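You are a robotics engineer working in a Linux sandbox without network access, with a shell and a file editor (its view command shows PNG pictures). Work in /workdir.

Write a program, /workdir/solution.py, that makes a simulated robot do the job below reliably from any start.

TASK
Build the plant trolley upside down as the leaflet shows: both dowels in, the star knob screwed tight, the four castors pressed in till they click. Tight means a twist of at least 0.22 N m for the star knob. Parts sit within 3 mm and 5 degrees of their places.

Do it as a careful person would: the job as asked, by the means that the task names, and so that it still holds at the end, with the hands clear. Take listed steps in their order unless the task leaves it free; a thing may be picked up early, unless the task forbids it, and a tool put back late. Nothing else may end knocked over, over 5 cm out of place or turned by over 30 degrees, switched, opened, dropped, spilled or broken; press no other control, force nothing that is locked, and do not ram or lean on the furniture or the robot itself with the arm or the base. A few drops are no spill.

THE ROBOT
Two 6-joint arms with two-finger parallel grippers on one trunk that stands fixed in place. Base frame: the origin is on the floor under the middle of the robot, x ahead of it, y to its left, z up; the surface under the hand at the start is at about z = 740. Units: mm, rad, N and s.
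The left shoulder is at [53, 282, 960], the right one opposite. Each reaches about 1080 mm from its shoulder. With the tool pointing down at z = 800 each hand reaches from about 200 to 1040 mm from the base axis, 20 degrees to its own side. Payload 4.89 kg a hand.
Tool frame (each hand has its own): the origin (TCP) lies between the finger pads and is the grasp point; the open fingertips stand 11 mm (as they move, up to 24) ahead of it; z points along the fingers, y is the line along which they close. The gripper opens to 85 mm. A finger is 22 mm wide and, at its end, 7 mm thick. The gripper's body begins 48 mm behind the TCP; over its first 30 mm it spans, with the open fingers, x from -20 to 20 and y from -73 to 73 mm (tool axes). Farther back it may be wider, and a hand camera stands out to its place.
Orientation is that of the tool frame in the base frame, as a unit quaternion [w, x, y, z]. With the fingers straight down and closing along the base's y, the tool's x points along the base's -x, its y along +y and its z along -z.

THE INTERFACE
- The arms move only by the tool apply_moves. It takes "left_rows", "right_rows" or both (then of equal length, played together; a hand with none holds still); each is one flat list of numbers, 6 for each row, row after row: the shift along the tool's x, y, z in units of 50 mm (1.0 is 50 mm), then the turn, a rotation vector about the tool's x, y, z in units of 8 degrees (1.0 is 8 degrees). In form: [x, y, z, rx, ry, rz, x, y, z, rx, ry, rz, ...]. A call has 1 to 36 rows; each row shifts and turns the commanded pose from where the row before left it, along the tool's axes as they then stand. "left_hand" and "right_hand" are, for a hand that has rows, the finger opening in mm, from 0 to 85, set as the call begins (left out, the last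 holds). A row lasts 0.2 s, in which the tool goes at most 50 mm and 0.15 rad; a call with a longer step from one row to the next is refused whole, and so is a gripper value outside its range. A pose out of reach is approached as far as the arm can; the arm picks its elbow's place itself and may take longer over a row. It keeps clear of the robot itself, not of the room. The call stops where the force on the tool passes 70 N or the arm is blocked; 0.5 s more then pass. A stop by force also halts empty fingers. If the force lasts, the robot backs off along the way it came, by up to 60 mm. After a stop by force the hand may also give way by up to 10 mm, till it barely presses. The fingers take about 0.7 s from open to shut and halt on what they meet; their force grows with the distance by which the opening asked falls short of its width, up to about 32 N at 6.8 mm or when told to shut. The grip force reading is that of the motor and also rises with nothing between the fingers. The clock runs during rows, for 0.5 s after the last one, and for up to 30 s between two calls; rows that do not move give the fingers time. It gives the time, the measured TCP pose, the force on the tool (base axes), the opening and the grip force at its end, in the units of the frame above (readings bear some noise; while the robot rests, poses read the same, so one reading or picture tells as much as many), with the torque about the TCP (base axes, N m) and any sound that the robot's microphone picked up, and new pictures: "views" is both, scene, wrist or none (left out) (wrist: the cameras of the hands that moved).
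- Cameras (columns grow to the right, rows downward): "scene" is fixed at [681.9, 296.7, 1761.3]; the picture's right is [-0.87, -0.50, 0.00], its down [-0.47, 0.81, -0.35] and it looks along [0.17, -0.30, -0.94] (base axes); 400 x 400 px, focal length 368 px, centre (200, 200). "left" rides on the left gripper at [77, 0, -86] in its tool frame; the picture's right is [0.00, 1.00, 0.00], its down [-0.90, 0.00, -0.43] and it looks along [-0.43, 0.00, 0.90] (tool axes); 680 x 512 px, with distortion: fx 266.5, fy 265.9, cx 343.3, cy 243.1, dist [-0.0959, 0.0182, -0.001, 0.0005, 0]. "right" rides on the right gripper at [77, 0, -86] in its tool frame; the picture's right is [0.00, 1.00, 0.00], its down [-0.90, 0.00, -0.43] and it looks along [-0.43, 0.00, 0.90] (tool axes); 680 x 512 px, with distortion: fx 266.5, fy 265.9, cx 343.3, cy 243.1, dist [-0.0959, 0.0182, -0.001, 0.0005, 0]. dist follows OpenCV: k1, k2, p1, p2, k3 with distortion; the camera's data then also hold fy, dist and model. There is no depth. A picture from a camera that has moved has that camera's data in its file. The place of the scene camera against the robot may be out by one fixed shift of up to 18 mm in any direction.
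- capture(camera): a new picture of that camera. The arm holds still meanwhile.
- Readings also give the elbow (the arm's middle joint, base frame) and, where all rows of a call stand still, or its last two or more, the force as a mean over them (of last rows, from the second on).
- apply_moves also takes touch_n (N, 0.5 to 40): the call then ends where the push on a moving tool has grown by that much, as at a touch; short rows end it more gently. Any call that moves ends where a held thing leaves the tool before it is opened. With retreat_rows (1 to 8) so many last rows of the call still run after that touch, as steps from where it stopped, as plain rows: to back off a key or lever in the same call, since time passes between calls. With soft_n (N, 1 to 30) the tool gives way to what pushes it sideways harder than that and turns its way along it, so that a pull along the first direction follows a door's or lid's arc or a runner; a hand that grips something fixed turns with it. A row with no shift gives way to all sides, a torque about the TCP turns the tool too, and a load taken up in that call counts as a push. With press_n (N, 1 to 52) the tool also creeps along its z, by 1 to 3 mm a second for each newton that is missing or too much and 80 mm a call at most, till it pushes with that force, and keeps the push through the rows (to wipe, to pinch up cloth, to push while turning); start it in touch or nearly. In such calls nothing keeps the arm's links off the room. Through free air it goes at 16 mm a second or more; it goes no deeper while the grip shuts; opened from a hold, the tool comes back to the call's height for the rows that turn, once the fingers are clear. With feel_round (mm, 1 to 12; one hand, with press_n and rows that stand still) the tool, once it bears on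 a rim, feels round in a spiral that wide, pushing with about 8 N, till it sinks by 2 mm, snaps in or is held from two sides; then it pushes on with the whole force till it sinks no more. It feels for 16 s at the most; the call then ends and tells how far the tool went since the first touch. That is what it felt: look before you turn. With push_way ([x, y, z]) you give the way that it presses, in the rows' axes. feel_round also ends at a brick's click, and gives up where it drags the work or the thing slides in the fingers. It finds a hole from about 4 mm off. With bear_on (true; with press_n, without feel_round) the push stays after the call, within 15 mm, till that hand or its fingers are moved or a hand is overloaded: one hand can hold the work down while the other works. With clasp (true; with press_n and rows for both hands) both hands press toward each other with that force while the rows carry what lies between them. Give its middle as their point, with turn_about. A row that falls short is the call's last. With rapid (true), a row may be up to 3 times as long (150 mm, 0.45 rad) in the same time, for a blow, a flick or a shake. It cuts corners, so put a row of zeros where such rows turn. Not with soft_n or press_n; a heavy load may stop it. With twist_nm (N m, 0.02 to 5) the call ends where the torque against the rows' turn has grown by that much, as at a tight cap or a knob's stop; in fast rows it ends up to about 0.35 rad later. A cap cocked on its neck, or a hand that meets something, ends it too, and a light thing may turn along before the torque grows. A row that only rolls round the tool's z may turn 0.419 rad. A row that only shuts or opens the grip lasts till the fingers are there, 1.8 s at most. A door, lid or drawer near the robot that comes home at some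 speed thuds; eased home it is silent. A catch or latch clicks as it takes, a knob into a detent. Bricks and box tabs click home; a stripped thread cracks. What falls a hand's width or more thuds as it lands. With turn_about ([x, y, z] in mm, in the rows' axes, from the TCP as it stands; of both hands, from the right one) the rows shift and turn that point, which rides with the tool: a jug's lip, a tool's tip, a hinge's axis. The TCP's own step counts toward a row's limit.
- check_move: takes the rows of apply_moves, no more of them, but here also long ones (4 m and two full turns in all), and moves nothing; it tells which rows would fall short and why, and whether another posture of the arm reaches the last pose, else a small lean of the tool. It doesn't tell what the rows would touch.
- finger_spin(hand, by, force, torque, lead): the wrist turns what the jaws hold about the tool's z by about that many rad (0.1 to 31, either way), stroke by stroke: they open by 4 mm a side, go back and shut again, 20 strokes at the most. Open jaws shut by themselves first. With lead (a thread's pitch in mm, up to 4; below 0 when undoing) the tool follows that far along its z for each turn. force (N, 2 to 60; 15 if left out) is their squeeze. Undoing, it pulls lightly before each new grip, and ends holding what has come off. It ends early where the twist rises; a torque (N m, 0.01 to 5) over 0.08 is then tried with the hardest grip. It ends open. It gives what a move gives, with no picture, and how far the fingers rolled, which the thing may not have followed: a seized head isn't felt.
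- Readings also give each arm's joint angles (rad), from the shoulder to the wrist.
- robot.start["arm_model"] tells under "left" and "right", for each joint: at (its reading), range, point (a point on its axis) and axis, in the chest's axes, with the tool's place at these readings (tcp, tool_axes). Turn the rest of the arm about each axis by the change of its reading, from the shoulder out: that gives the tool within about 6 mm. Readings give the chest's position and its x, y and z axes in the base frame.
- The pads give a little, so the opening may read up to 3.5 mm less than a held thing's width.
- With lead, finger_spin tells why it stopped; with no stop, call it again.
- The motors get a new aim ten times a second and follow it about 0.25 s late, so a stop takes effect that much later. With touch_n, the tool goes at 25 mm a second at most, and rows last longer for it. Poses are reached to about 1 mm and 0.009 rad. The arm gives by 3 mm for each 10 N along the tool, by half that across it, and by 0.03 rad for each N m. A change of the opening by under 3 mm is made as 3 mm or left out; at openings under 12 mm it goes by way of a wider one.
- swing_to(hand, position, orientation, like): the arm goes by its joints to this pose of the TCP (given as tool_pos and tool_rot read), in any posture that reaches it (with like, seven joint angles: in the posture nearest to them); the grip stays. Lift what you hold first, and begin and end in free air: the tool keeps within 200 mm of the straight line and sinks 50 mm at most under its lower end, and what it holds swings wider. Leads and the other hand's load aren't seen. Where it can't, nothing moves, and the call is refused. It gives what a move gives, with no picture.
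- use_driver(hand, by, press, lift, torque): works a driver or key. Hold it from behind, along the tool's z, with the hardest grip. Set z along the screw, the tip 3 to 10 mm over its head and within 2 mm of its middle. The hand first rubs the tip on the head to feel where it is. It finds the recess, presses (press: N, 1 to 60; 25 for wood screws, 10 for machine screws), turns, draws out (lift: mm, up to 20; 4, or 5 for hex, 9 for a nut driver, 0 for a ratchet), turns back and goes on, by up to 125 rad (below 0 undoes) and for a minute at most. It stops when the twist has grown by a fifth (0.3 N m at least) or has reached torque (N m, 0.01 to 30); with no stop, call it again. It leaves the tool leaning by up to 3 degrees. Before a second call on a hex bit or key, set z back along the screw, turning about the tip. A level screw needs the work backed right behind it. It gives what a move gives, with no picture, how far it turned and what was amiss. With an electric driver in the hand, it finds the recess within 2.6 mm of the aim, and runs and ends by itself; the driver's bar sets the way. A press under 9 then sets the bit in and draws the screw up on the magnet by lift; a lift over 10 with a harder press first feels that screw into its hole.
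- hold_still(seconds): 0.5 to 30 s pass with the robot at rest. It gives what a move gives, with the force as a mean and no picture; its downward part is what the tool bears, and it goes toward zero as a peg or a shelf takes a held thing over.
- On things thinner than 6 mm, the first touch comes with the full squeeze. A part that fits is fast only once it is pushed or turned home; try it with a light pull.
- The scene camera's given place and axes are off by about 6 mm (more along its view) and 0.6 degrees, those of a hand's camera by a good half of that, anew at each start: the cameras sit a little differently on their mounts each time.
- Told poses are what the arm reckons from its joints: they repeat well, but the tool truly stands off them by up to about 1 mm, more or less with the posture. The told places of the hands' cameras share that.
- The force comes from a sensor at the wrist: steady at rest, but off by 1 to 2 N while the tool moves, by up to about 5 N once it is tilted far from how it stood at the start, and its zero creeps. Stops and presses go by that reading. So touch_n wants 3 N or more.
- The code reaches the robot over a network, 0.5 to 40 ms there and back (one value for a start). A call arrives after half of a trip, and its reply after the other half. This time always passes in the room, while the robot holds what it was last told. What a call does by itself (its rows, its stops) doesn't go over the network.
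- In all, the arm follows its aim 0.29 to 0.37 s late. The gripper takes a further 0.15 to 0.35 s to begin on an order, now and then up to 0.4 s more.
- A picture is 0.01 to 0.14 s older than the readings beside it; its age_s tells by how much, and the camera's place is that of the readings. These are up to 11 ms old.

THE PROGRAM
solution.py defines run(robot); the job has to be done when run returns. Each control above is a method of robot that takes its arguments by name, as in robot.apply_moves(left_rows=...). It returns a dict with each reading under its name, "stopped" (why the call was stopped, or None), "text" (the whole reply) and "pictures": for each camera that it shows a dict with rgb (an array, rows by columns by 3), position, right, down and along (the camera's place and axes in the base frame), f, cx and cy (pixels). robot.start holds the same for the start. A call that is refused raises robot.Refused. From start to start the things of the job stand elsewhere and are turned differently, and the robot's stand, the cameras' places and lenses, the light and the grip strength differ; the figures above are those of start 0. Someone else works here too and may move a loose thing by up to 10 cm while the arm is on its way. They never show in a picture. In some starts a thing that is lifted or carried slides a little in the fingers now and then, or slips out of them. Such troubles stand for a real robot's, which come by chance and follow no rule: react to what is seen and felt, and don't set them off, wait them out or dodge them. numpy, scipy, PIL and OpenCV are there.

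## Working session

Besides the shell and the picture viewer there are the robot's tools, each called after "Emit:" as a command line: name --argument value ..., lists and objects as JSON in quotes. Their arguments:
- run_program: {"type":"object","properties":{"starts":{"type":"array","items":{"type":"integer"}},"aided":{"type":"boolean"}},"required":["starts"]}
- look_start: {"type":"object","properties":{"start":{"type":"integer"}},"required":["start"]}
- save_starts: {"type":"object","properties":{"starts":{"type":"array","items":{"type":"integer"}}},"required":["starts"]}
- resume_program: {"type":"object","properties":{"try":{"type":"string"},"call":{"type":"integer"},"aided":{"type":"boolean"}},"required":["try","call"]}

Start 0 reads:
clock: 0.0
left_tool_pos: [664.6, 255.8, 1000.5]
left_tool_rot: [0.0, 0.0, 1.0, 0.0]
left_contact_force: [0.0, 0.0, 0.0]
left_ft_torque: [0.0, 0.0, 0.0]
left_finger_gap: 85.2
left_grip_force: 0.0
left_joint angles: [0.049, 0.333, 0.0, 1.548, 1.88, 1.571, 0.049]
left_elbow: [198.0, 405.9, 1361.9]
right_tool_pos: [657.1, -383.5, 1023.5]
right_tool_rot: [0.0, 0.0, 1.0, -0.001]
right_contact_force: [0.0, 0.0, 0.0]
right_ft_torque: [0.0, 0.0, 0.0]
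right_finger_gap: 85.2
right_grip_force: 0.1
right_joint angles: [-0.164, 0.251, 0.0, 1.593, 1.847, 1.573, -0.164]
right_elbow: [165.0, -430.0, 1372.0]
chest position: [-0.1, 0.1, 960.0]
chest axes: [[1.0, 0.0, 0.0], [0.0, 1.0, 0.0], [0.0, 0.0, 1.0]]
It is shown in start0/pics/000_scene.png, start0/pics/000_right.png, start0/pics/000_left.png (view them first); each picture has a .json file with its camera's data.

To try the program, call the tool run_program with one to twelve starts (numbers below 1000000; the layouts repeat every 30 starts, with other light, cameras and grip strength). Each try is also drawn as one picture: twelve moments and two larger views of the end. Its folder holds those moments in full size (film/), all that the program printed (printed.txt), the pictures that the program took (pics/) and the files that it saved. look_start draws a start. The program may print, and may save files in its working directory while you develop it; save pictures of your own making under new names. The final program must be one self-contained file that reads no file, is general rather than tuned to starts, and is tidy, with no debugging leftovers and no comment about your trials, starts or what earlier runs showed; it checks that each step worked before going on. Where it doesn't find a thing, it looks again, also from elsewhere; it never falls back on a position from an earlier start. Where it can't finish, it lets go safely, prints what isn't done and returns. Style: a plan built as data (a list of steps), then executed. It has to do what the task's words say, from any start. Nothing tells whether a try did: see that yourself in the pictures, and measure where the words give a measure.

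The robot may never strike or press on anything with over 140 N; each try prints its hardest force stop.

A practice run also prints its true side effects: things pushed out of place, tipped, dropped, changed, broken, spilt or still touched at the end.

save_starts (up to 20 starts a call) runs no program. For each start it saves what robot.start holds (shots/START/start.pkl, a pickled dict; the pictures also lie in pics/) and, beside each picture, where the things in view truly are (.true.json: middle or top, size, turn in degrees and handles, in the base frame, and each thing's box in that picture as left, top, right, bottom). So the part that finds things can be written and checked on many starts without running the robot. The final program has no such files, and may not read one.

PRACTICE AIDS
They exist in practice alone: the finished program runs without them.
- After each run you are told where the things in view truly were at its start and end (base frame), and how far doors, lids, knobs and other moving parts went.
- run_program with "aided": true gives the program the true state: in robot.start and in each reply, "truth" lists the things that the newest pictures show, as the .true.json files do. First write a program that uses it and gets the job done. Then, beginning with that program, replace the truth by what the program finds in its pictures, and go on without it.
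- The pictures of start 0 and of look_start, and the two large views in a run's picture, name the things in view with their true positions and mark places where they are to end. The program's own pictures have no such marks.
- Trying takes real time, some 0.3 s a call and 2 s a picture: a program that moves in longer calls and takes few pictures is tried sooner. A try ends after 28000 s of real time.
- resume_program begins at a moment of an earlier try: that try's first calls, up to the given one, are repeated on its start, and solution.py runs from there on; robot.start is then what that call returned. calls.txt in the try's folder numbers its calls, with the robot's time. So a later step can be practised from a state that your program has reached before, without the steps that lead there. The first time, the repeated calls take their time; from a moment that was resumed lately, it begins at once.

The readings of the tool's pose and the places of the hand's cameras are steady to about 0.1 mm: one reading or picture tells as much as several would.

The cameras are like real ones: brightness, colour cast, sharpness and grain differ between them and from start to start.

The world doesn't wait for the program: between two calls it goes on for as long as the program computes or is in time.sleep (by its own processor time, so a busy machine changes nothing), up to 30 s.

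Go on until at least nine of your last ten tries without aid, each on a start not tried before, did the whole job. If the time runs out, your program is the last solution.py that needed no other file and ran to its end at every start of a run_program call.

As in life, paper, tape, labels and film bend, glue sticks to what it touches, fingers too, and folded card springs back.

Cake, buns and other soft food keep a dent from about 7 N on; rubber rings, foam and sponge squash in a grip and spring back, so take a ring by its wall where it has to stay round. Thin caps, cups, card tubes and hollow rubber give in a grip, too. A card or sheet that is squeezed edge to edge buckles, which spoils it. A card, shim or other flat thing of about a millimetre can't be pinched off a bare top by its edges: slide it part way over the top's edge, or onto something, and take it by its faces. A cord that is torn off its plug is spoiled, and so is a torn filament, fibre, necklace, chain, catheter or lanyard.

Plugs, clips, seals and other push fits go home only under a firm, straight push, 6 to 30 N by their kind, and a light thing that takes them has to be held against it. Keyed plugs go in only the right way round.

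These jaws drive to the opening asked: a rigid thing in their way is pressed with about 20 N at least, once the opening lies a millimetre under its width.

```bash
cd /workdir; ls -laR . | head -50; cat start0/pics/*.json; nproc; free -g; python3 -V
```

```text
.:
total 16
drwxr-xr-x  4 agent agent 4096 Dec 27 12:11 .
drwxr-xr-x 22 root  root  4096 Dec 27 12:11 ..
drwxr-xr-x  2 agent agent 4096 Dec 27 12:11 pics
drwxr-xr-x  3 agent agent 4096 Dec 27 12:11 start0

./pics:
total 8
drwxr-xr-x 2 agent agent 4096 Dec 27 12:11 .
drwxr-xr-x 4 agent agent 4096 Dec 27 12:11 ..

./start0:
total 12
drwxr-xr-x 3 agent agent 4096 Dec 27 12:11 .
drwxr-xr-x 4 agent agent 4096 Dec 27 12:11 ..
drwxr-xr-x 2 agent agent 4096 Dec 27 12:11 pics

./start0/pics:
total 1140
drwxr-xr-x 2 agent agent   4096 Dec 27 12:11 .
drwxr-xr-x 3 agent agent   4096 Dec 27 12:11 ..
-rw-r--r-- 1 agent agent    270 Jan  1  1970 000_left.json
-rw-r--r-- 1 agent agent 489669 Jan  1  1970 000_left.png
-rw-r--r-- 1 agent agent    273 Jan  1  1970 000_right.json
-rw-r--r-- 1 agent agent 369021 Jan  1  1970 000_right.png
-rw-r--r-- 1 agent agent    197 Jan  1  1970 000_scene.json
-rw-r--r-- 1 agent agent 280915 Jan  1  1970 000_scene.png
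{"position": [587.4, 255.6, 1085.4], "right": [-0.0007, 1.0, 0.0008], "down": [0.9027, 0.0003, 0.4304], "along": [0.4304, 0.001, -0.9027], "f": 266.5, "cx": 343.3, "cy": 243.1, "fy": 265.9, "dist": [-0.0959, 0.0182, -0.001, 0.0005, 0], "model": "radial", "age_s": 0.052}{"position": [580.0, -383.7, 1110.4], "right": [-0.0013, 1.0, -0.001], "down": [0.9023, 0.0017, 0.4311], "along": [0.4311, -0.0003, -0.9023], "f": 266.5, "cx": 343.3, "cy": 243.1, "fy": 265.9, "dist": [-0.0959, 0.0182, -0.001, 0.0005, 0], "model": "radial", "age_s": 0.047}{"position": [681.9, 296.7, 1761.3], "right": [-0.8665, -0.4991, 0.0], "down": [-0.4681, 0.8127, -0.3471], "along": [0.1732, -0.3007, -0.9378], "f": 368.2, "cx": 200.0, "cy": 200.0, "age_s": 0.044}2
               total        used        free      shared  buff/cache   available
Mem:               3           0           3           0           0           3
Swap:              0           0           0
Python 3.13.15
```

View /workdir/start0/pics/000_scene.png

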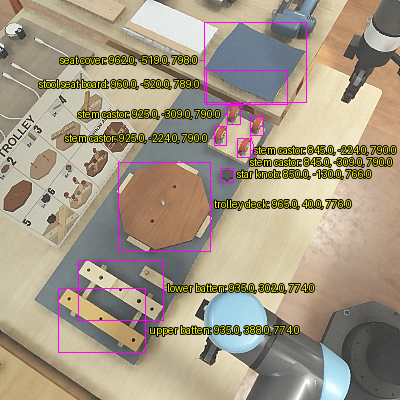

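View /workdir/start0/pics/000_left.png

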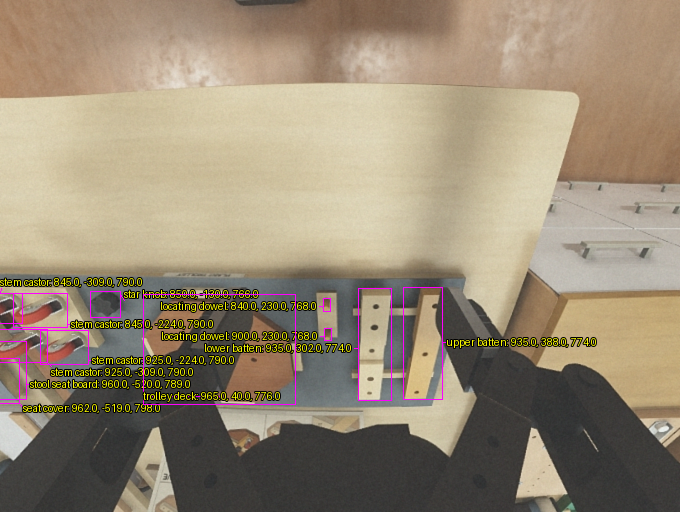

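View /workdir/start0/pics/000_right.png

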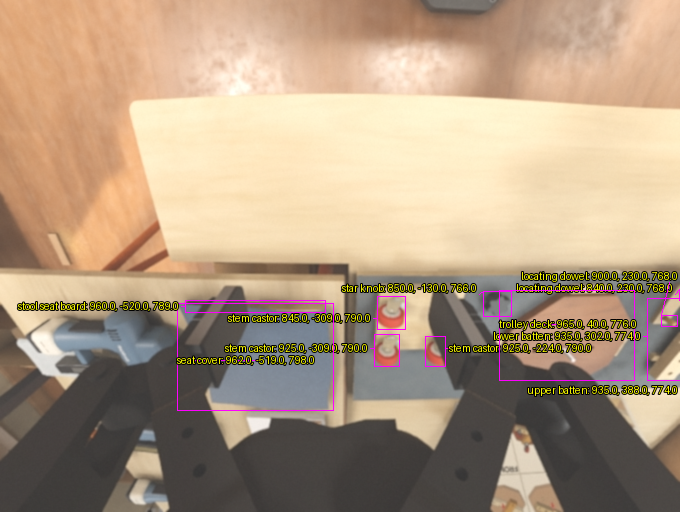

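Emit:
save_starts --starts '[0,1,2,3,4,5,6,7,8,9,10,11,12,13,14,15,16,17,18,19]'

```text
shots/0: start.pkl, pics/000_scene.true.json, pics/000_right.true.json, pics/000_left.true.json
shots/1: start.pkl, pics/000_scene.true.json, pics/000_right.true.json, pics/000_left.true.json
shots/2: start.pkl, pics/000_scene.true.json, pics/000_right.true.json, pics/000_left.true.json
shots/3: start.pkl, pics/000_scene.true.json, pics/000_right.true.json, pics/000_left.true.json
shots/4: start.pkl, pics/000_scene.true.json, pics/000_right.true.json, pics/000_left.true.json
shots/5: start.pkl, pics/000_scene.true.json, pics/000_right.true.json, pics/000_left.true.json
shots/6: start.pkl, pics/000_scene.true.json, pics/000_right.true.json, pics/000_left.true.json
shots/7: start.pkl, pics/000_scene.true.json, pics/000_right.true.json, pics/000_left.true.json
shots/8: start.pkl, pics/000_scene.true.json, pics/000_right.true.json, pics/000_left.true.json
shots/9: start.pkl, pics/000_scene.true.json, pics/000_right.true.json, pics/000_left.true.json
shots/10: start.pkl, pics/000_scene.true.json, pics/000_right.true.json, pics/000_left.true.json
shots/11: start.pkl, pics/000_scene.true.json, pics/000_right.true.json, pics/000_left.true.json
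shots/12: start.pkl, pics/000_scene.true.json, pics/000_right.true.json, pics/000_left.true.json
shots/13: start.pkl, pics/000_scene.true.json, pics/000_right.true.json, pics/000_left.true.json
shots/14: start.pkl, pics/000_scene.true.json, pics/000_right.true.json, pics/000_left.true.json
shots/15: start.pkl, pics/000_scene.true.json, pics/000_right.true.json, pics/000_left.true.json
shots/16: start.pkl, pics/000_scene.true.json, pics/000_right.true.json, pics/000_left.true.json
shots/17: start.pkl, pics/000_scene.true.json, pics/000_right.true.json, pics/000_left.true.json
shots/18: start.pkl, pics/000_scene.true.json, pics/000_right.true.json, pics/000_left.true.json
shots/19: start.pkl, pics/000_scene.true.json, pics/000_right.true.json, pics/000_left.true.json
```

Emit:
look_start --start 1

```text
clock: 0.0
left_tool_pos: [556.4, 270.6, 1013.4]
left_tool_rot: [0.001, 0.0, 1.0, 0.0]
left_contact_force: [0.0, 0.0, 0.0]
left_ft_torque: [0.0, 0.0, 0.0]
left_finger_gap: 85.3
left_grip_force: 0.0
left_joint angles: [0.031, 0.07, 0.0, 1.834, 1.906, 1.571, 0.03]
left_elbow: [90.0, 412.0, 1384.1]
right_tool_pos: [627.7, -354.9, 1058.4]
right_tool_rot: [-0.001, 0.002, 1.0, 0.0]
right_contact_force: [0.0, 0.0, 0.0]
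right_ft_torque: [0.0, 0.0, 0.0]
right_finger_gap: 85.3
right_grip_force: 0.0
right_joint angles: [-0.122, 0.169, 0.0, 1.602, 1.77, 1.571, -0.12]
right_elbow: [132.0, -422.0, 1379.2]
chest position: [0.0, 0.0, 960.0]
chest axes: [[1.0, 0.0, 0.0], [0.0, 1.0, 0.0], [0.0, 0.0, 1.0]]
pictures: runs/002_start1/pics/000_scene.png, runs/002_start1/pics/000_right.png, runs/002_start1/pics/000_left.png
```

```bash
cd /workdir; ls shots/0 shots/0/pics; cat shots/0/pics/000_scene.true.json; echo; cat shots/0/pics/000_left.true.json; echo; python3 -c "
import pickle
d=pickle.load(open('shots/0/start.pkl','rb'))
for k,v in d.items():
    if k=='pictures':
        for c,p in v.items(): print(c,{a:(b.shape if a=='rgb' else b) for a,b in p.items()})
    else: print(k,repr(v))
"
```

```text
shots/0:
pics
start.pkl

shots/0/pics:
000_left.json
000_left.png
000_left.true.json
000_right.json
000_right.png
000_right.true.json
000_scene.json
000_scene.png
000_scene.true.json
{"time_s": 0.0, "things": [{"name": "lower batten", "centre": [935.0, 302.0, 774.0], "size": [240.0, 40.0, 18.0], "yaw": 0.0, "tilt": 0, "foot_top_z": [765.0, 783.0], "box": [78, 260, 163, 320]}, {"name": "upper batten", "centre": [935.0, 388.0, 774.0], "size": [240.0, 40.0, 18.0], "yaw": 0.0, "tilt": 0, "foot_top_z": [765.0, 783.0], "box": [58, 288, 145, 352]}, {"name": "locating dowel", "centre": [840.0, 230.0, 768.0], "size": [10.0, 10.0, 26.0], "yaw": -90.0, "tilt": 0, "foot_top_z": [755.0, 781.0]}, {"name": "locating dowel", "centre": [900.0, 230.0, 768.0], "size": [10.0, 10.0, 26.0], "yaw": -90.0, "tilt": 0, "foot_top_z": [755.0, 781.0]}, {"name": "star knob", "centre": [850.0, -130.0, 766.0], "size": [41.0, 36.0, 23.0], "yaw": 0.0, "tilt": 0, "foot_top_z": [755.0, 778.0], "box": [221, 168, 233, 182]}, {"name": "stem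 castor", "centre": [845.0, -224.0, 790.0], "size": [45.0, 28.0, 66.0], "yaw": -90.0, "tilt": 0, "foot_top_z": [757.0, 823.0], "box": [237, 138, 250, 157]}, {"name": "stem castor", "centre": [845.0, -309.0, 790.0], "size": [45.0, 28.0, 66.0], "yaw": -90.0, "tilt": 0, "foot_top_z": [757.0, 823.0], "box": [250, 116, 263, 135]}, {"name": "stem castor", "centre": [925.0, -224.0, 790.0], "size": [45.0, 28.0, 66.0], "yaw": -90.0, "tilt": 0, "foot_top_z": [757.0, 823.0], "box": [214, 126, 226, 145]}, {"name": "stem castor", "centre": [925.0, -309.0, 790.0], "size": [45.0, 28.0, 66.0], "yaw": -90.0, "tilt": 0, "foot_top_z": [757.0, 823.0], "box": [227, 105, 240, 124]}, {"name": "seat cover", "centre": [962.0, -519.0, 798.0], "corners": [[1087.0, -409.0, 799.0], [839.0, -404.0, 799.0], [832.0, -636.0, 799.0], [1080.0, -641.0, 799.0]], "top_z": 799.0, "own_corners": [[832.0, -636.0, 799.0], [1080.0, -641.0, 799.0], [1087.0, -409.0, 799.0], [839.0, -404.0, 799.0]], "lies_open": 1.0, "box": [204, 22, 306, 102]}, {"name": "stool seat board", "centre": [960.0, -520.0, 789.0], "size": [240.0, 220.0, 18.0], "yaw": 0.0, "tilt": 0, "foot_top_z": [780.0, 798.0], "box": [206, 70, 287, 104]}, {"name": "trolley deck", "centre": [965.0, 40.0, 776.0], "size": [250.0, 250.0, 42.0], "yaw": -90.0, "tilt": 0, "foot_top_z": [755.0, 797.0], "box": [118, 162, 210, 251]}]}
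{"time_s": 0.0, "things": [{"name": "lower batten", "centre": [935.0, 302.0, 774.0], "size": [240.0, 40.0, 18.0], "yaw": 0.0, "tilt": 0, "foot_top_z": [765.0, 783.0], "box": [358, 288, 391, 400]}, {"name": "upper batten", "centre": [935.0, 388.0, 774.0], "size": [240.0, 40.0, 18.0], "yaw": 0.0, "tilt": 0, "foot_top_z": [765.0, 783.0], "box": [403, 287, 442, 399]}, {"name": "locating dowel", "centre": [840.0, 230.0, 768.0], "size": [10.0, 10.0, 26.0], "yaw": -90.0, "tilt": 0, "foot_top_z": [755.0, 781.0], "box": [323, 298, 330, 311]}, {"name": "locating dowel", "centre": [900.0, 230.0, 768.0], "size": [10.0, 10.0, 26.0], "yaw": -90.0, "tilt": 0, "foot_top_z": [755.0, 781.0], "box": [324, 328, 331, 340]}, {"name": "star knob", "centre": [850.0, -130.0, 766.0], "size": [41.0, 36.0, 23.0], "yaw": 0.0, "tilt": 0, "foot_top_z": [755.0, 778.0], "box": [90, 291, 120, 317]}, {"name": "stem castor", "centre": [845.0, -224.0, 790.0], "size": [45.0, 28.0, 66.0], "yaw": -90.0, "tilt": 0, "foot_top_z": [757.0, 823.0], "box": [13, 293, 67, 327]}, {"name": "stem castor", "centre": [845.0, -309.0, 790.0], "size": [45.0, 28.0, 66.0], "yaw": -90.0, "tilt": 0, "foot_top_z": [757.0, 823.0], "box": [-19, 293, 22, 323]}, {"name": "stem castor", "centre": [925.0, -224.0, 790.0], "size": [45.0, 28.0, 66.0], "yaw": -90.0, "tilt": 0, "foot_top_z": [757.0, 823.0], "box": [40, 330, 88, 364]}, {"name": "stem castor", "centre": [925.0, -309.0, 790.0], "size": [45.0, 28.0, 66.0], "yaw": -90.0, "tilt": 0, "foot_top_z": [757.0, 823.0], "box": [-7, 329, 47, 362]}, {"name": "seat cover", "centre": [962.0, -519.0, 798.0], "corners": [[1087.0, -409.0, 799.0], [839.0, -404.0, 799.0], [832.0, -636.0, 799.0], [1080.0, -641.0, 799.0]], "top_z": 799.0, "own_corners": [[832.0, -636.0, 799.0], [1080.0, -641.0, 799.0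], [1087.0, -409.0, 799.0], [839.0, -404.0, 799.0]], "lies_open": 1.0, "box": [-19, 358, 19, 403]}, {"name": "stool seat board", "centre": [960.0, -520.0, 789.0], "size": [240.0, 220.0, 18.0], "yaw": 0.0, "tilt": 0, "foot_top_z": [780.0, 798.0], "box": [-19, 341, 26, 399]}, {"name": "trolley deck", "centre": [965.0, 40.0, 776.0], "size": [250.0, 250.0, 42.0], "yaw": -90.0, "tilt": 0, "foot_top_z": [755.0, 797.0], "box": [143, 294, 295, 404]}]}
stopped None
text 'clock: 0.0\nleft_tool_pos: [664.6, 255.8, 1000.5]\nleft_tool_rot: [0.0, 0.0, 1.0, 0.0]\nleft_contact_force: [0.0, 0.0, 0.0]\nleft_ft_torque: [0.0, 0.0, 0.0]\nleft_finger_gap: 85.2\nleft_grip_force: 0.0\nleft_joint angles: [0.049, 0.333, 0.0, 1.548, 1.88, 1.571, 0.049]\nleft_elbow: [198.0, 405.9, 1361.9]\nright_tool_pos: [657.1, -383.5, 1023.5]\nright_tool_rot: [0.0, 0.0, 1.0, -0.001]\nright_contact_force: [0.0, 0.0, 0.0]\nright_ft_torque: [0.0, 0.0, 0.0]\nright_finger_gap: 85.2\nright_grip_force: 0.1\nright_joint angles: [-0.164, 0.251, 0.0, 1.593, 1.847, 1.573, -0.164]\nright_elbow: [165.0, -430.0, 1372.0]\nchest position: [-0.1, 0.1, 960.0]\nchest axes: [[1.0, 0.0, 0.0], [0.0, 1.0, 0.0], [0.0, 0.0, 1.0]]'
clock 0.0
left_tool_pos [664.6, 255.8, 1000.5]
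left_tool_rot [0.0, 0.0, 1.0, 0.0]
left_contact_force [0.0, 0.0, 0.0]
left_ft_torque [0.0, 0.0, 0.0]
left_finger_gap 85.2
left_grip_force 0.0
left_joint angles [0.049, 0.333, 0.0, 1.548, 1.88, 1.571, 0.049]
left_elbow [198.0, 405.9, 1361.9]
right_tool_pos [657.1, -383.5, 1023.5]
right_tool_rot [0.0, 0.0, 1.0, -0.001]
right_contact_force [0.0, 0.0, 0.0]
right_ft_torque [0.0, 0.0, 0.0]
right_finger_gap 85.2
right_grip_force 0.1
right_joint angles [-0.164, 0.251, 0.0, 1.593, 1.847, 1.573, -0.164]
right_elbow [165.0, -430.0, 1372.0]
chest position [-0.1, 0.1, 960.0]
chest axes [[1.0, 0.0, 0.0], [0.0, 1.0, 0.0], [0.0, 0.0, 1.0]]
scene {'position': array([ 681.9,  296.7, 1761.3]), 'right': array([-0.8665, -0.4991,  0.    ]), 'down': array([-0.4681,  0.8127, -0.3471]), 'along': array([ 0.1732, -0.3007, -0.9378]), 'f': 368.2, 'cx': 200.0, 'cy': 200.0, 'age_s': 0.044, 'rgb': (400, 400, 3)}
right {'position': array([ 580. , -383.7, 1110.4]), 'right': array([-0.0013,  1.    , -0.001 ]), 'down': array([0.9023, 0.0017, 0.4311]), 'along': array([ 4.311e-01, -3.000e-04, -9.023e-01]), 'f': 266.5, 'cx': 343.3, 'cy': 243.1, 'fy': 265.9, 'dist': array([-0.0959,  0.0182, -0.001 ,  0.0005,  0.    ]), 'model': 'radial', 'age_s': 0.047, 'rgb': (512, 680, 3)}
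left {'position': array([ 587.4,  255.6, 1085.4]), 'right': array([-7.e-04,  1.e+00,  8.e-04]), 'down': array([9.027e-01, 3.000e-04, 4.304e-01]), 'along': array([ 0.4304,  0.001 , -0.9027]), 'f': 266.5, 'cx': 343.3, 'cy': 243.1, 'fy': 265.9, 'dist': array([-0.0959,  0.0182, -0.001 ,  0.0005,  0.    ]), 'model': 'radial', 'age_s': 0.052, 'rgb': (512, 680, 3)}
arm_model {'left': {'at': [0.04957, 0.33249, 0.0, 1.54723, 1.87972, 1.57062, 0.04957], 'range': [[-2.96706, 2.96706], [-1.65806, 1.95477], [0.0, 0.0], [0.03491, 2.86234], [-1.15192, 4.76475], [-2.96706, 2.96706], [-3.05433, 3.05433]], 'point': [[60.0, 420.0, 0.0], [53.2, 282.2, 0.0], [53.2, 282.2, 0.0], [198.2, 406.1, 401.7], [571.2, 387.6, 282.5], [564.9, 260.8, 282.5], [664.8, 255.8, 182.5]], 'axis': [[0.0, 0.0, -1.0], [0.0496, 0.9988, 0.0], [0.0, 0.0, 0.0], [0.0496, 0.9988, 0.0], [-0.0496, -0.9988, 0.0], [0.9988, -0.0496, -0.0002], [0.0002, 0.0002, 1.0]], 'slides': [False, False, False, False, False, False, False], 'tcp': [664.7, 255.7, 40.4], 'tool_axes': [[-1.0, 0.0001, 0.0002], [0.0001, 1.0, -0.0002], [-0.0002, -0.0002, -1.0]]}, 'right': {'at': [-0.16441, 0.25098, 0.0, 1.59418, 1.84621, 1.57254, -0.16493], 'range': [[-2.96706, 2.96706], [-1.65806, 1.95477], [0.0, 0.0], [0.03491, 2.86234], [-1.15192, 4.76475], [-2.96706, 2.96706], [-3.05433, 3.05433]], 'point': [[60.0, -420.0, 0.0], [82.6, -283.9, 0.0], [82.6, -283.9, 0.0], [165.3, -430.4, 411.7], [537.6, -492.1, 305.5], [558.3, -366.8, 305.5], [657.1, -383.4, 205.6]], 'axis': [[0.0, 0.0, 1.0], [0.1636, 0.9865, 0.0], [0.0, 0.0, 0.0], [0.1636, 0.9865, 0.0], [-0.1636, -0.9865, 0.0], [-0.9865, 0.1636, -0.001], [0.0007, -0.0019, -1.0]], 'slides': [False, False, False, False, False, False, False], 'tcp': [657.2, -383.7, 63.5], 'tool_axes': [[-1.0, -0.0005, -0.0007],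 [-0.0005, 1.0, -0.0019], [0.0007, -0.0019, -1.0]]}}
```

View /workdir/runs/002_start1/pics/000_scene.png

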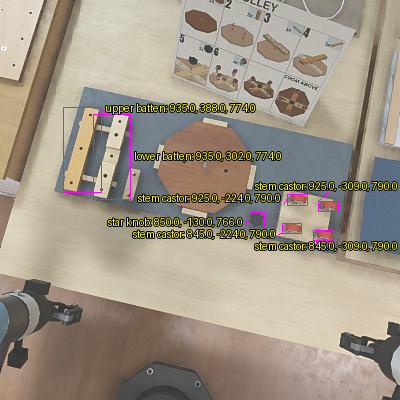

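```bash
cd /workdir; cat > truth.py <<'E'
import json,sys,pickle,glob
for s in sorted(int(p.split('/')[1]) for p in glob.glob('shots/*')):
    th={}
    for c in ['scene','left','right']:
        for t in json.load(open(f'shots/{s}/pics/000_{c}.true.json'))['things']:
            th[(t['name'],tuple(t['centre']))]=t
    d=pickle.load(open(f'shots/{s}/start.pkl','rb'))
    print(s,d['left_tool_pos'],d['right_tool_pos'],d['chest position'],d['pictures']['scene']['position'],d['pictures']['scene']['f'],d['pictures']['left']['f'],d['pictures']['left']['rgb'].shape)
    print('   ','; '.join(f"{t['name'].split()[0][:3]+t['name'].split()[-1][:3]} {[int(x) for x in t['centre']]} {t.get('yaw')}" for k,t in sorted(th.items())))
E
python3 truth.py
```

```text
0 [664.6, 255.8, 1000.5] [657.1, -383.5, 1023.5] [-0.1, 0.1, 960.0] [ 681.9  296.7 1761.3] 368.2 266.5 (512, 680, 3)
    locdow [840, 230, 768] -90.0; locdow [900, 230, 768] -90.0; lowbat [935, 302, 774] 0.0; seacov [962, -519, 798] None; stakno [850, -130, 766] 0.0; stecas [845, -309, 790] -90.0; stecas [845, -224, 790] -90.0; stecas [925, -309, 790] -90.0; stecas [925, -224, 790] -90.0; stoboa [960, -520, 789] 0.0; trodec [965, 40, 776] -90.0; uppbat [935, 388, 774] 0.0
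1 [556.4, 270.6, 1013.4] [627.7, -354.9, 1058.4] [0.0, 0.0, 960.0] [ 719.6   -7.6 1823.9] 383.7 266.5 (512, 680, 3)
    locdow [840, 230, 768] -90.0; locdow [900, 230, 768] -90.0; lowbat [935, 302, 774] 0.0; stakno [850, -130, 766] 0.0; stecas [845, -309, 790] -90.0; stecas [845, -224, 790] -90.0; stecas [925, -309, 790] -90.0; stecas [925, -224, 790] -90.0; uppbat [935, 388, 774] 0.0
2 [587.4, 261.6, 1064.4] [512.1, -229.4, 1070.5] [-0.0, -0.2, 960.1] [ 608.2 -643.2 1949.5] 549.5 266.5 (512, 680, 3)
    locdow [840, 230, 768] -90.0; locdow [900, 230, 768] -90.0; lowbat [935, 302, 774] 0.0; stakno [850, -130, 766] 0.0; stecas [845, -309, 790] -90.0; stecas [845, -224, 790] -90.0; stecas [925, -309, 790] -90.0; stecas [925, -224, 790] -90.0; uppbat [935, 388, 774] 0.0
3 [683.4, 258.8, 1029.4] [570.9, -306.2, 1095.4] [0.1, 0.1, 960.2] [ 760.1  -17.1 1848.3] 431.3 266.5 (512, 680, 3)
    locdow [840, 230, 768] -90.0; locdow [900, 230, 768] -90.0; lowbat [935, 302, 774] 0.0; stakno [850, -130, 766] 0.0; stecas [845, -309, 790] -90.0; stecas [845, -224, 790] -90.0; stecas [925, -309, 790] -90.0; stecas [925, -224, 790] -90.0; trodec [965, 40, 776] -90.0; uppbat [935, 388, 774] 0.0
4 [559.0, 225.1, 1048.1] [646.9, -271.3, 1102.3] [-0.0, -0.0, 959.9] [ 587.8  421.6 2069.9] 533.1 266.5 (512, 680, 3)
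    locdow [840, 230, 768] -90.0; locdow [900, 230, 768] -90.0; lowbat [935, 302, 774] 0.0; stakno [850, -130, 766] 0.0; stecas [845, -309, 790] -90.0; stecas [845, -224, 790] -90.0; stecas [925, -309, 790] -90.0; stecas [925, -224, 790] -90.0; uppbat [935, 388, 774] 0.0
5 [643.4, 301.5, 1033.5] [554.3, -243.8, 995.2] [0.1, 0.0, 960.2] [ 541.4   24.7 1753.8] 403.4 266.5 (512, 680, 3)
    locdow [840, 230, 768] -90.0; locdow [900, 230, 768] -90.0; lowbat [935, 302, 774] 0.0; stakno [850, -130, 766] 0.0; stecas [845, -309, 790] -90.0; stecas [845, -224, 790] -90.0; stecas [925, -309, 790] -90.0; stecas [925, -224, 790] -90.0; uppbat [935, 388, 774] 0.0
6 [401.8, 602.8, 1076.8] [525.4, -195.1, 1102.1] [-0.1, -0.1, 960.1] [ 542.9  305.5 1951.8] 433.1 266.5 (512, 680, 3)
    locdow [840, 230, 768] -90.0; locdow [900, 230, 768] -90.0; lowbat [935, 302, 774] 0.0; stakno [850, -130, 766] 0.0; stecas [845, -309, 790] -90.0; stecas [845, -224, 790] -90.0; stecas [925, -309, 790] -90.0; stecas [925, -224, 790] -90.0; uppbat [935, 388, 774] 0.0
7 [693.1, 309.3, 1040.5] [714.9, -279.8, 997.6] [0.1, 0.1, 960.0] [ 624.4  -40.  1752. ] 375.5 266.5 (512, 680, 3)
    locdow [840, 230, 768] -90.0; locdow [900, 230, 768] -90.0; lowbat [935, 302, 774] 0.0; seacov [962, -519, 798] None; stakno [850, -130, 766] 0.0; stecas [845, -309, 790] -90.0; stecas [845, -224, 790] -90.0; stecas [925, -309, 790] -90.0; stecas [925, -224, 790] -90.0; stoboa [960, -520, 789] 0.0; uppbat [935, 388, 774] 0.0
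8 [532.5, 174.8, 1085.4] [377.6, -626.8, 1053.2] [0.0, 0.1, 960.0] [ 527.3 -443.8 1949.5] 531.0 266.5 (512, 680, 3)
    locdow [840, 230, 768] -90.0; locdow [900, 230, 768] -90.0; lowbat [935, 302, 774] 0.0; stakno [850, -130, 766] 0.0; stecas [845, -309, 790] -90.0; stecas [845, -224, 790] -90.0; stecas [925, -309, 790] -90.0; stecas [925, -224, 790] -90.0; uppbat [935, 388, 774] 0.0
9 [620.0, 278.5, 1036.5] [627.4, -316.9, 1060.8] [-0.1, -0.1, 960.1] [ 687.9 -255.4 1745.4] 428.6 266.5 (512, 680, 3)
    locdow [840, 230, 768] -90.0; locdow [900, 230, 768] -90.0; lowbat [935, 302, 774] 0.0; stakno [850, -130, 766] 0.0; stecas [845, -309, 790] -90.0; stecas [845, -224, 790] -90.0; stecas [925, -309, 790] -90.0; stecas [925, -224, 790] -90.0; uppbat [935, 388, 774] 0.0
10 [665.9, 268.9, 1038.1] [700.5, -351.5, 993.9] [0.2, 0.1, 959.9] [ 615.9  -83.9 1773.2] 415.4 266.5 (512, 680, 3)
    locdow [840, 230, 768] -90.0; locdow [900, 230, 768] -90.0; lowbat [935, 302, 774] 0.0; seacov [962, -519, 798] None; stakno [850, -130, 766] 0.0; stecas [845, -309, 790] -90.0; stecas [845, -224, 790] -90.0; stecas [925, -309, 790] -90.0; stecas [925, -224, 790] -90.0; stoboa [960, -520, 789] 0.0; uppbat [935, 388, 774] 0.0
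11 [583.0, 194.2, 1092.9] [514.8, -221.5, 1044.3] [-0.1, -0.2, 959.8] [ 684.6  -19.2 1793.9] 379.5 266.5 (512, 680, 3)
    locdow [840, 230, 768] -90.0; locdow [900, 230, 768] -90.0; lowbat [935, 302, 774] 0.0; stakno [850, -130, 766] 0.0; stecas [845, -309, 790] -90.0; stecas [845, -224, 790] -90.0; stecas [925, -309, 790] -90.0; stecas [925, -224, 790] -90.0; uppbat [935, 388, 774] 0.0
12 [564.8, 218.3, 1077.4] [575.5, -278.9, 1087.8] [-0.1, 0.0, 960.1] [ 640.8 -207.7 1768. ] 409.7 266.5 (512, 680, 3)
    locdow [840, 230, 768] -90.0; locdow [900, 230, 768] -90.0; lowbat [935, 302, 774] 0.0; stakno [850, -130, 766] 0.0; stecas [845, -309, 790] -90.0; stecas [845, -224, 790] -90.0; stecas [925, -309, 790] -90.0; stecas [925, -224, 790] -90.0; uppbat [935, 388, 774] 0.0
13 [511.9, 229.7, 1100.7] [587.0, -320.5, 1077.9] [-0.1, 0.0, 960.1] [ 571.3  217.6 1769.1] 418.2 266.5 (512, 680, 3)
    locdow [840, 230, 768] -90.0; locdow [900, 230, 768] -90.0; lowbat [935, 302, 774] 0.0; stakno [850, -130, 766] 0.0; stecas [845, -309, 790] -90.0; stecas [845, -224, 790] -90.0; stecas [925, -309, 790] -90.0; stecas [925, -224, 790] -90.0; uppbat [935, 388, 774] 0.0
14 [687.0, 229.5, 1030.6] [577.0, -250.5, 1054.4] [0.0, 0.3, 959.9] [ 663.9 -706.2 1922.2] 549.5 266.5 (512, 680, 3)
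    locdow [840, 230, 768] -90.0; locdow [900, 230, 768] -90.0; lowbat [935, 302, 774] 0.0; stakno [850, -130, 766] 0.0; stecas [845, -309, 790] -90.0; stecas [845, -224, 790] -90.0; stecas [925, -309, 790] -90.0; stecas [925, -224, 790] -90.0; trodec [965, 40, 776] -90.0; troboa [965, 40, 756] -90.0; uppbat [935, 388, 774] 0.0
15 [639.3, 283.7, 1016.7] [526.9, -191.0, 1096.6] [0.2, 0.2, 960.1] [ 703.   -26.4 1807. ] 407.7 266.5 (512, 680, 3)
    locdow [840, 230, 768] -90.0; locdow [900, 230, 768] -90.0; lowbat [935, 302, 774] 0.0; stakno [850, -130, 766] 0.0; stecas [845, -309, 790] -90.0; stecas [845, -224, 790] -90.0; stecas [925, -309, 790] -90.0; stecas [925, -224, 790] -90.0; uppbat [935, 388, 774] 0.0
16 [654.2, 301.9, 1070.3] [602.7, -239.1, 1034.7] [-0.1, -0.1, 960.1] [ 731.   289.5 1760.1] 399.2 266.5 (512, 680, 3)
    locdow [840, 230, 768] -90.0; locdow [900, 230, 768] -90.0; lowbat [935, 302, 774] 0.0; stakno [850, -130, 766] 0.0; stecas [845, -309, 790] -90.0; stecas [845, -224, 790] -90.0; stecas [925, -309, 790] -90.0; stecas [925, -224, 790] -90.0; uppbat [935, 388, 774] 0.0
17 [667.6, 240.6, 1031.7] [624.0, -247.4, 1101.7] [0.1, -0.1, 960.0] [ 663.2  -48.1 1767.6] 372.1 266.5 (512, 680, 3)
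    locdow [840, 230, 768] -90.0; locdow [900, 230, 768] -90.0; lowbat [935, 302, 774] 0.0; stakno [850, -130, 766] 0.0; stecas [845, -309, 790] -90.0; stecas [845, -224, 790] -90.0; stecas [925, -309, 790] -90.0; stecas [925, -224, 790] -90.0; trodec [965, 40, 776] -90.0; uppbat [935, 388, 774] 0.0
18 [395.9, 604.3, 1069.7] [616.7, -324.6, 995.3] [-0.0, 0.0, 959.9] [ 579.5  104.6 1972.1] 438.1 266.5 (512, 680, 3)
    locdow [840, 230, 768] -90.0; locdow [900, 230, 768] -90.0; lowbat [935, 302, 774] 0.0; seacov [962, -519, 798] None; stakno [850, -130, 766] 0.0; stecas [845, -309, 790] -90.0; stecas [845, -224, 790] -90.0; stecas [925, -309, 790] -90.0; stecas [925, -224, 790] -90.0; stoboa [960, -520, 789] 0.0; uppbat [935, 388, 774] 0.0
19 [618.0, 189.4, 1020.9] [634.9, -344.2, 1003.5] [-0.0, 0.0, 960.0] [ 437.9   83.5 2102. ] 495.0 266.5 (512, 680, 3)
    locdow [840, 230, 768] -90.0; locdow [900, 230, 768] -90.0; lowbat [935, 302, 774] 0.0; seacov [962, -519, 798] None; stakno [850, -130, 766] 0.0; stecas [845, -309, 790] -90.0; stecas [845, -224, 790] -90.0; stecas [925, -309, 790] -90.0; stecas [925, -224, 790] -90.0; stoboa [960, -520, 789] 0.0; uppbat [935, 388, 774] 0.0
```

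Emit:
save_starts --starts '[20,21,22,23,24,25,26,27,28,29]'

```text
shots/20: start.pkl, pics/000_scene.true.json, pics/000_right.true.json, pics/000_left.true.json
shots/21: start.pkl, pics/000_scene.true.json, pics/000_right.true.json, pics/000_left.true.json
shots/22: start.pkl, pics/000_scene.true.json, pics/000_right.true.json, pics/000_left.true.json
shots/23: start.pkl, pics/000_scene.true.json, pics/000_right.true.json, pics/000_left.true.json
shots/24: start.pkl, pics/000_scene.true.json, pics/000_right.true.json, pics/000_left.true.json
shots/25: start.pkl, pics/000_scene.true.json, pics/000_right.true.json, pics/000_left.true.json
shots/26: start.pkl, pics/000_scene.true.json, pics/000_right.true.json, pics/000_left.true.json
shots/27: start.pkl, pics/000_scene.true.json, pics/000_right.true.json, pics/000_left.true.json
shots/28: start.pkl, pics/000_scene.true.json, pics/000_right.true.json, pics/000_left.true.json
shots/29: start.pkl, pics/000_scene.true.json, pics/000_right.true.json, pics/000_left.true.json
```

```bash
cd /workdir; python3 truth.py | tail -20; python3 -c "
import pickle,numpy as np,cv2
ims=[pickle.load(open(f'shots/{s}/start.pkl','rb'))['pictures']['scene']['rgb'] for s in range(30)]
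print(set(i.shape for i in ims))
for k in range(2):
    m=np.vstack([np.hstack(ims[k*15+r*5:k*15+r*5+5]) for r in range(3)])
    cv2.imwrite(f'/tmp/m{k}.png',m[:,:,::-1])
"
```

```text
20 [536.7, 162.2, 1099.9] [661.0, -337.1, 1054.3] [0.0, -0.2, 959.9] [ 436.8  487.8 1583.7] 449.9 266.5 (512, 680, 3)
    locdow [840, 230, 768] -90.0; locdow [900, 230, 768] -90.0; lowbat [935, 302, 774] 0.0; seacov [962, -519, 798] None; stakno [850, -130, 766] 0.0; stecas [845, -309, 790] -90.0; stecas [845, -224, 790] -90.0; stecas [925, -309, 790] -90.0; stecas [925, -224, 790] -90.0; stoboa [960, -520, 789] 0.0; uppbat [935, 388, 774] 0.0
21 [673.5, 222.9, 1020.7] [684.0, -352.6, 999.7] [0.0, 0.1, 959.9] [ 529.7  333.1 2061.9] 495.2 266.5 (512, 680, 3)
    locdow [840, 230, 768] -90.0; locdow [900, 230, 768] -90.0; lowbat [935, 302, 774] 0.0; seacov [962, -519, 798] None; stakno [850, -130, 766] 0.0; stecas [845, -309, 790] -90.0; stecas [845, -224, 790] -90.0; stecas [925, -309, 790] -90.0; stecas [925, -224, 790] -90.0; stoboa [960, -520, 789] 0.0; trodec [965, 40, 776] -90.0; troboa [965, 40, 756] -90.0; uppbat [935, 388, 774] 0.0
22 [536.0, 164.7, 1096.2] [516.0, -218.5, 1101.5] [0.1, 0.2, 960.0] [ 667.5  279.3 1763.9] 381.5 266.5 (512, 680, 3)
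    locdow [840, 230, 768] -90.0; locdow [900, 230, 768] -90.0; lowbat [935, 302, 774] 0.0; stakno [850, -130, 766] 0.0; stecas [845, -309, 790] -90.0; stecas [845, -224, 790] -90.0; stecas [925, -309, 790] -90.0; stecas [925, -224, 790] -90.0; uppbat [935, 388, 774] 0.0
23 [591.6, 291.8, 1002.6] [530.6, -291.4, 1065.9] [0.1, 0.1, 960.1] [ 453.3  -37.1 2132.5] 549.5 266.5 (512, 680, 3)
    locdow [840, 230, 768] -90.0; locdow [900, 230, 768] -90.0; lowbat [935, 302, 774] 0.0; stakno [850, -130, 766] 0.0; stecas [845, -309, 790] -90.0; stecas [845, -224, 790] -90.0; stecas [925, -309, 790] -90.0; stecas [925, -224, 790] -90.0; uppbat [935, 388, 774] 0.0
24 [657.4, 265.7, 1043.1] [556.2, -283.1, 1036.6] [-0.0, 0.1, 960.2] [ 705.8  -41.1 1804.6] 398.6 266.5 (512, 680, 3)
    locdow [840, 230, 768] -90.0; locdow [900, 230, 768] -90.0; lowbat [935, 302, 774] 0.0; stakno [850, -130, 766] 0.0; stecas [845, -309, 790] -90.0; stecas [845, -224, 790] -90.0; stecas [925, -309, 790] -90.0; stecas [925, -224, 790] -90.0; uppbat [935, 388, 774] 0.0
25 [408.1, 601.8, 995.0] [521.7, -204.5, 1066.9] [-0.1, -0.1, 959.9] [ 520.1  392.8 1918.4] 440.0 266.5 (512, 680, 3)
    locdow [840, 230, 768] -90.0; locdow [900, 230, 768] -90.0; lowbat [935, 302, 774] 0.0; stakno [850, -130, 766] 0.0; stecas [845, -309, 790] -90.0; stecas [845, -224, 790] -90.0; stecas [925, -309, 790] -90.0; stecas [925, -224, 790] -90.0; uppbat [935, 388, 774] 0.0
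26 [528.6, 186.7, 1098.9] [606.7, -237.4, 1009.2] [0.1, 0.1, 960.0] [ 640.2   -4.9 1809.7] 419.6 266.5 (512, 680, 3)
    locdow [840, 230, 768] -90.0; locdow [900, 230, 768] -90.0; lowbat [935, 302, 774] 0.0; stakno [850, -130, 766] 0.0; stecas [845, -309, 790] -90.0; stecas [845, -224, 790] -90.0; stecas [925, -309, 790] -90.0; stecas [925, -224, 790] -90.0; uppbat [935, 388, 774] 0.0
27 [597.5, 299.1, 1091.5] [648.6, -360.8, 1011.7] [0.1, -0.1, 960.0] [ 646.9  -18.8 1787.2] 389.3 266.5 (512, 680, 3)
    locdow [840, 230, 768] -90.0; locdow [900, 230, 768] -90.0; lowbat [935, 302, 774] 0.0; seacov [962, -519, 798] None; stakno [850, -130, 766] 0.0; stecas [845, -309, 790] -90.0; stecas [845, -224, 790] -90.0; stecas [925, -309, 790] -90.0; stecas [925, -224, 790] -90.0; stoboa [960, -520, 789] 0.0; uppbat [935, 388, 774] 0.0
28 [531.7, 179.1, 1078.7] [530.1, -308.3, 1078.6] [0.1, 0.1, 960.0] [ 690.4   34.3 1851.9] 391.6 266.5 (512, 680, 3)
    locdow [840, 230, 768] -90.0; locdow [900, 230, 768] -90.0; lowbat [935, 302, 774] 0.0; stakno [850, -130, 766] 0.0; stecas [845, -309, 790] -90.0; stecas [845, -224, 790] -90.0; stecas [925, -309, 790] -90.0; stecas [925, -224, 790] -90.0; uppbat [935, 388, 774] 0.0
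29 [606.1, 303.2, 1030.1] [521.6, -204.1, 1093.5] [0.0, -0.0, 960.1] [ 662.2  260.5 1774.5] 384.6 266.5 (512, 680, 3)
    locdow [840, 230, 768] -90.0; locdow [900, 230, 768] -90.0; lowbat [935, 302, 774] 0.0; stakno [850, -130, 766] 0.0; stecas [845, -309, 790] -90.0; stecas [845, -224, 790] -90.0; stecas [925, -309, 790] -90.0; stecas [925, -224, 790] -90.0; uppbat [935, 388, 774] 0.0
{(400, 400, 3)}
```

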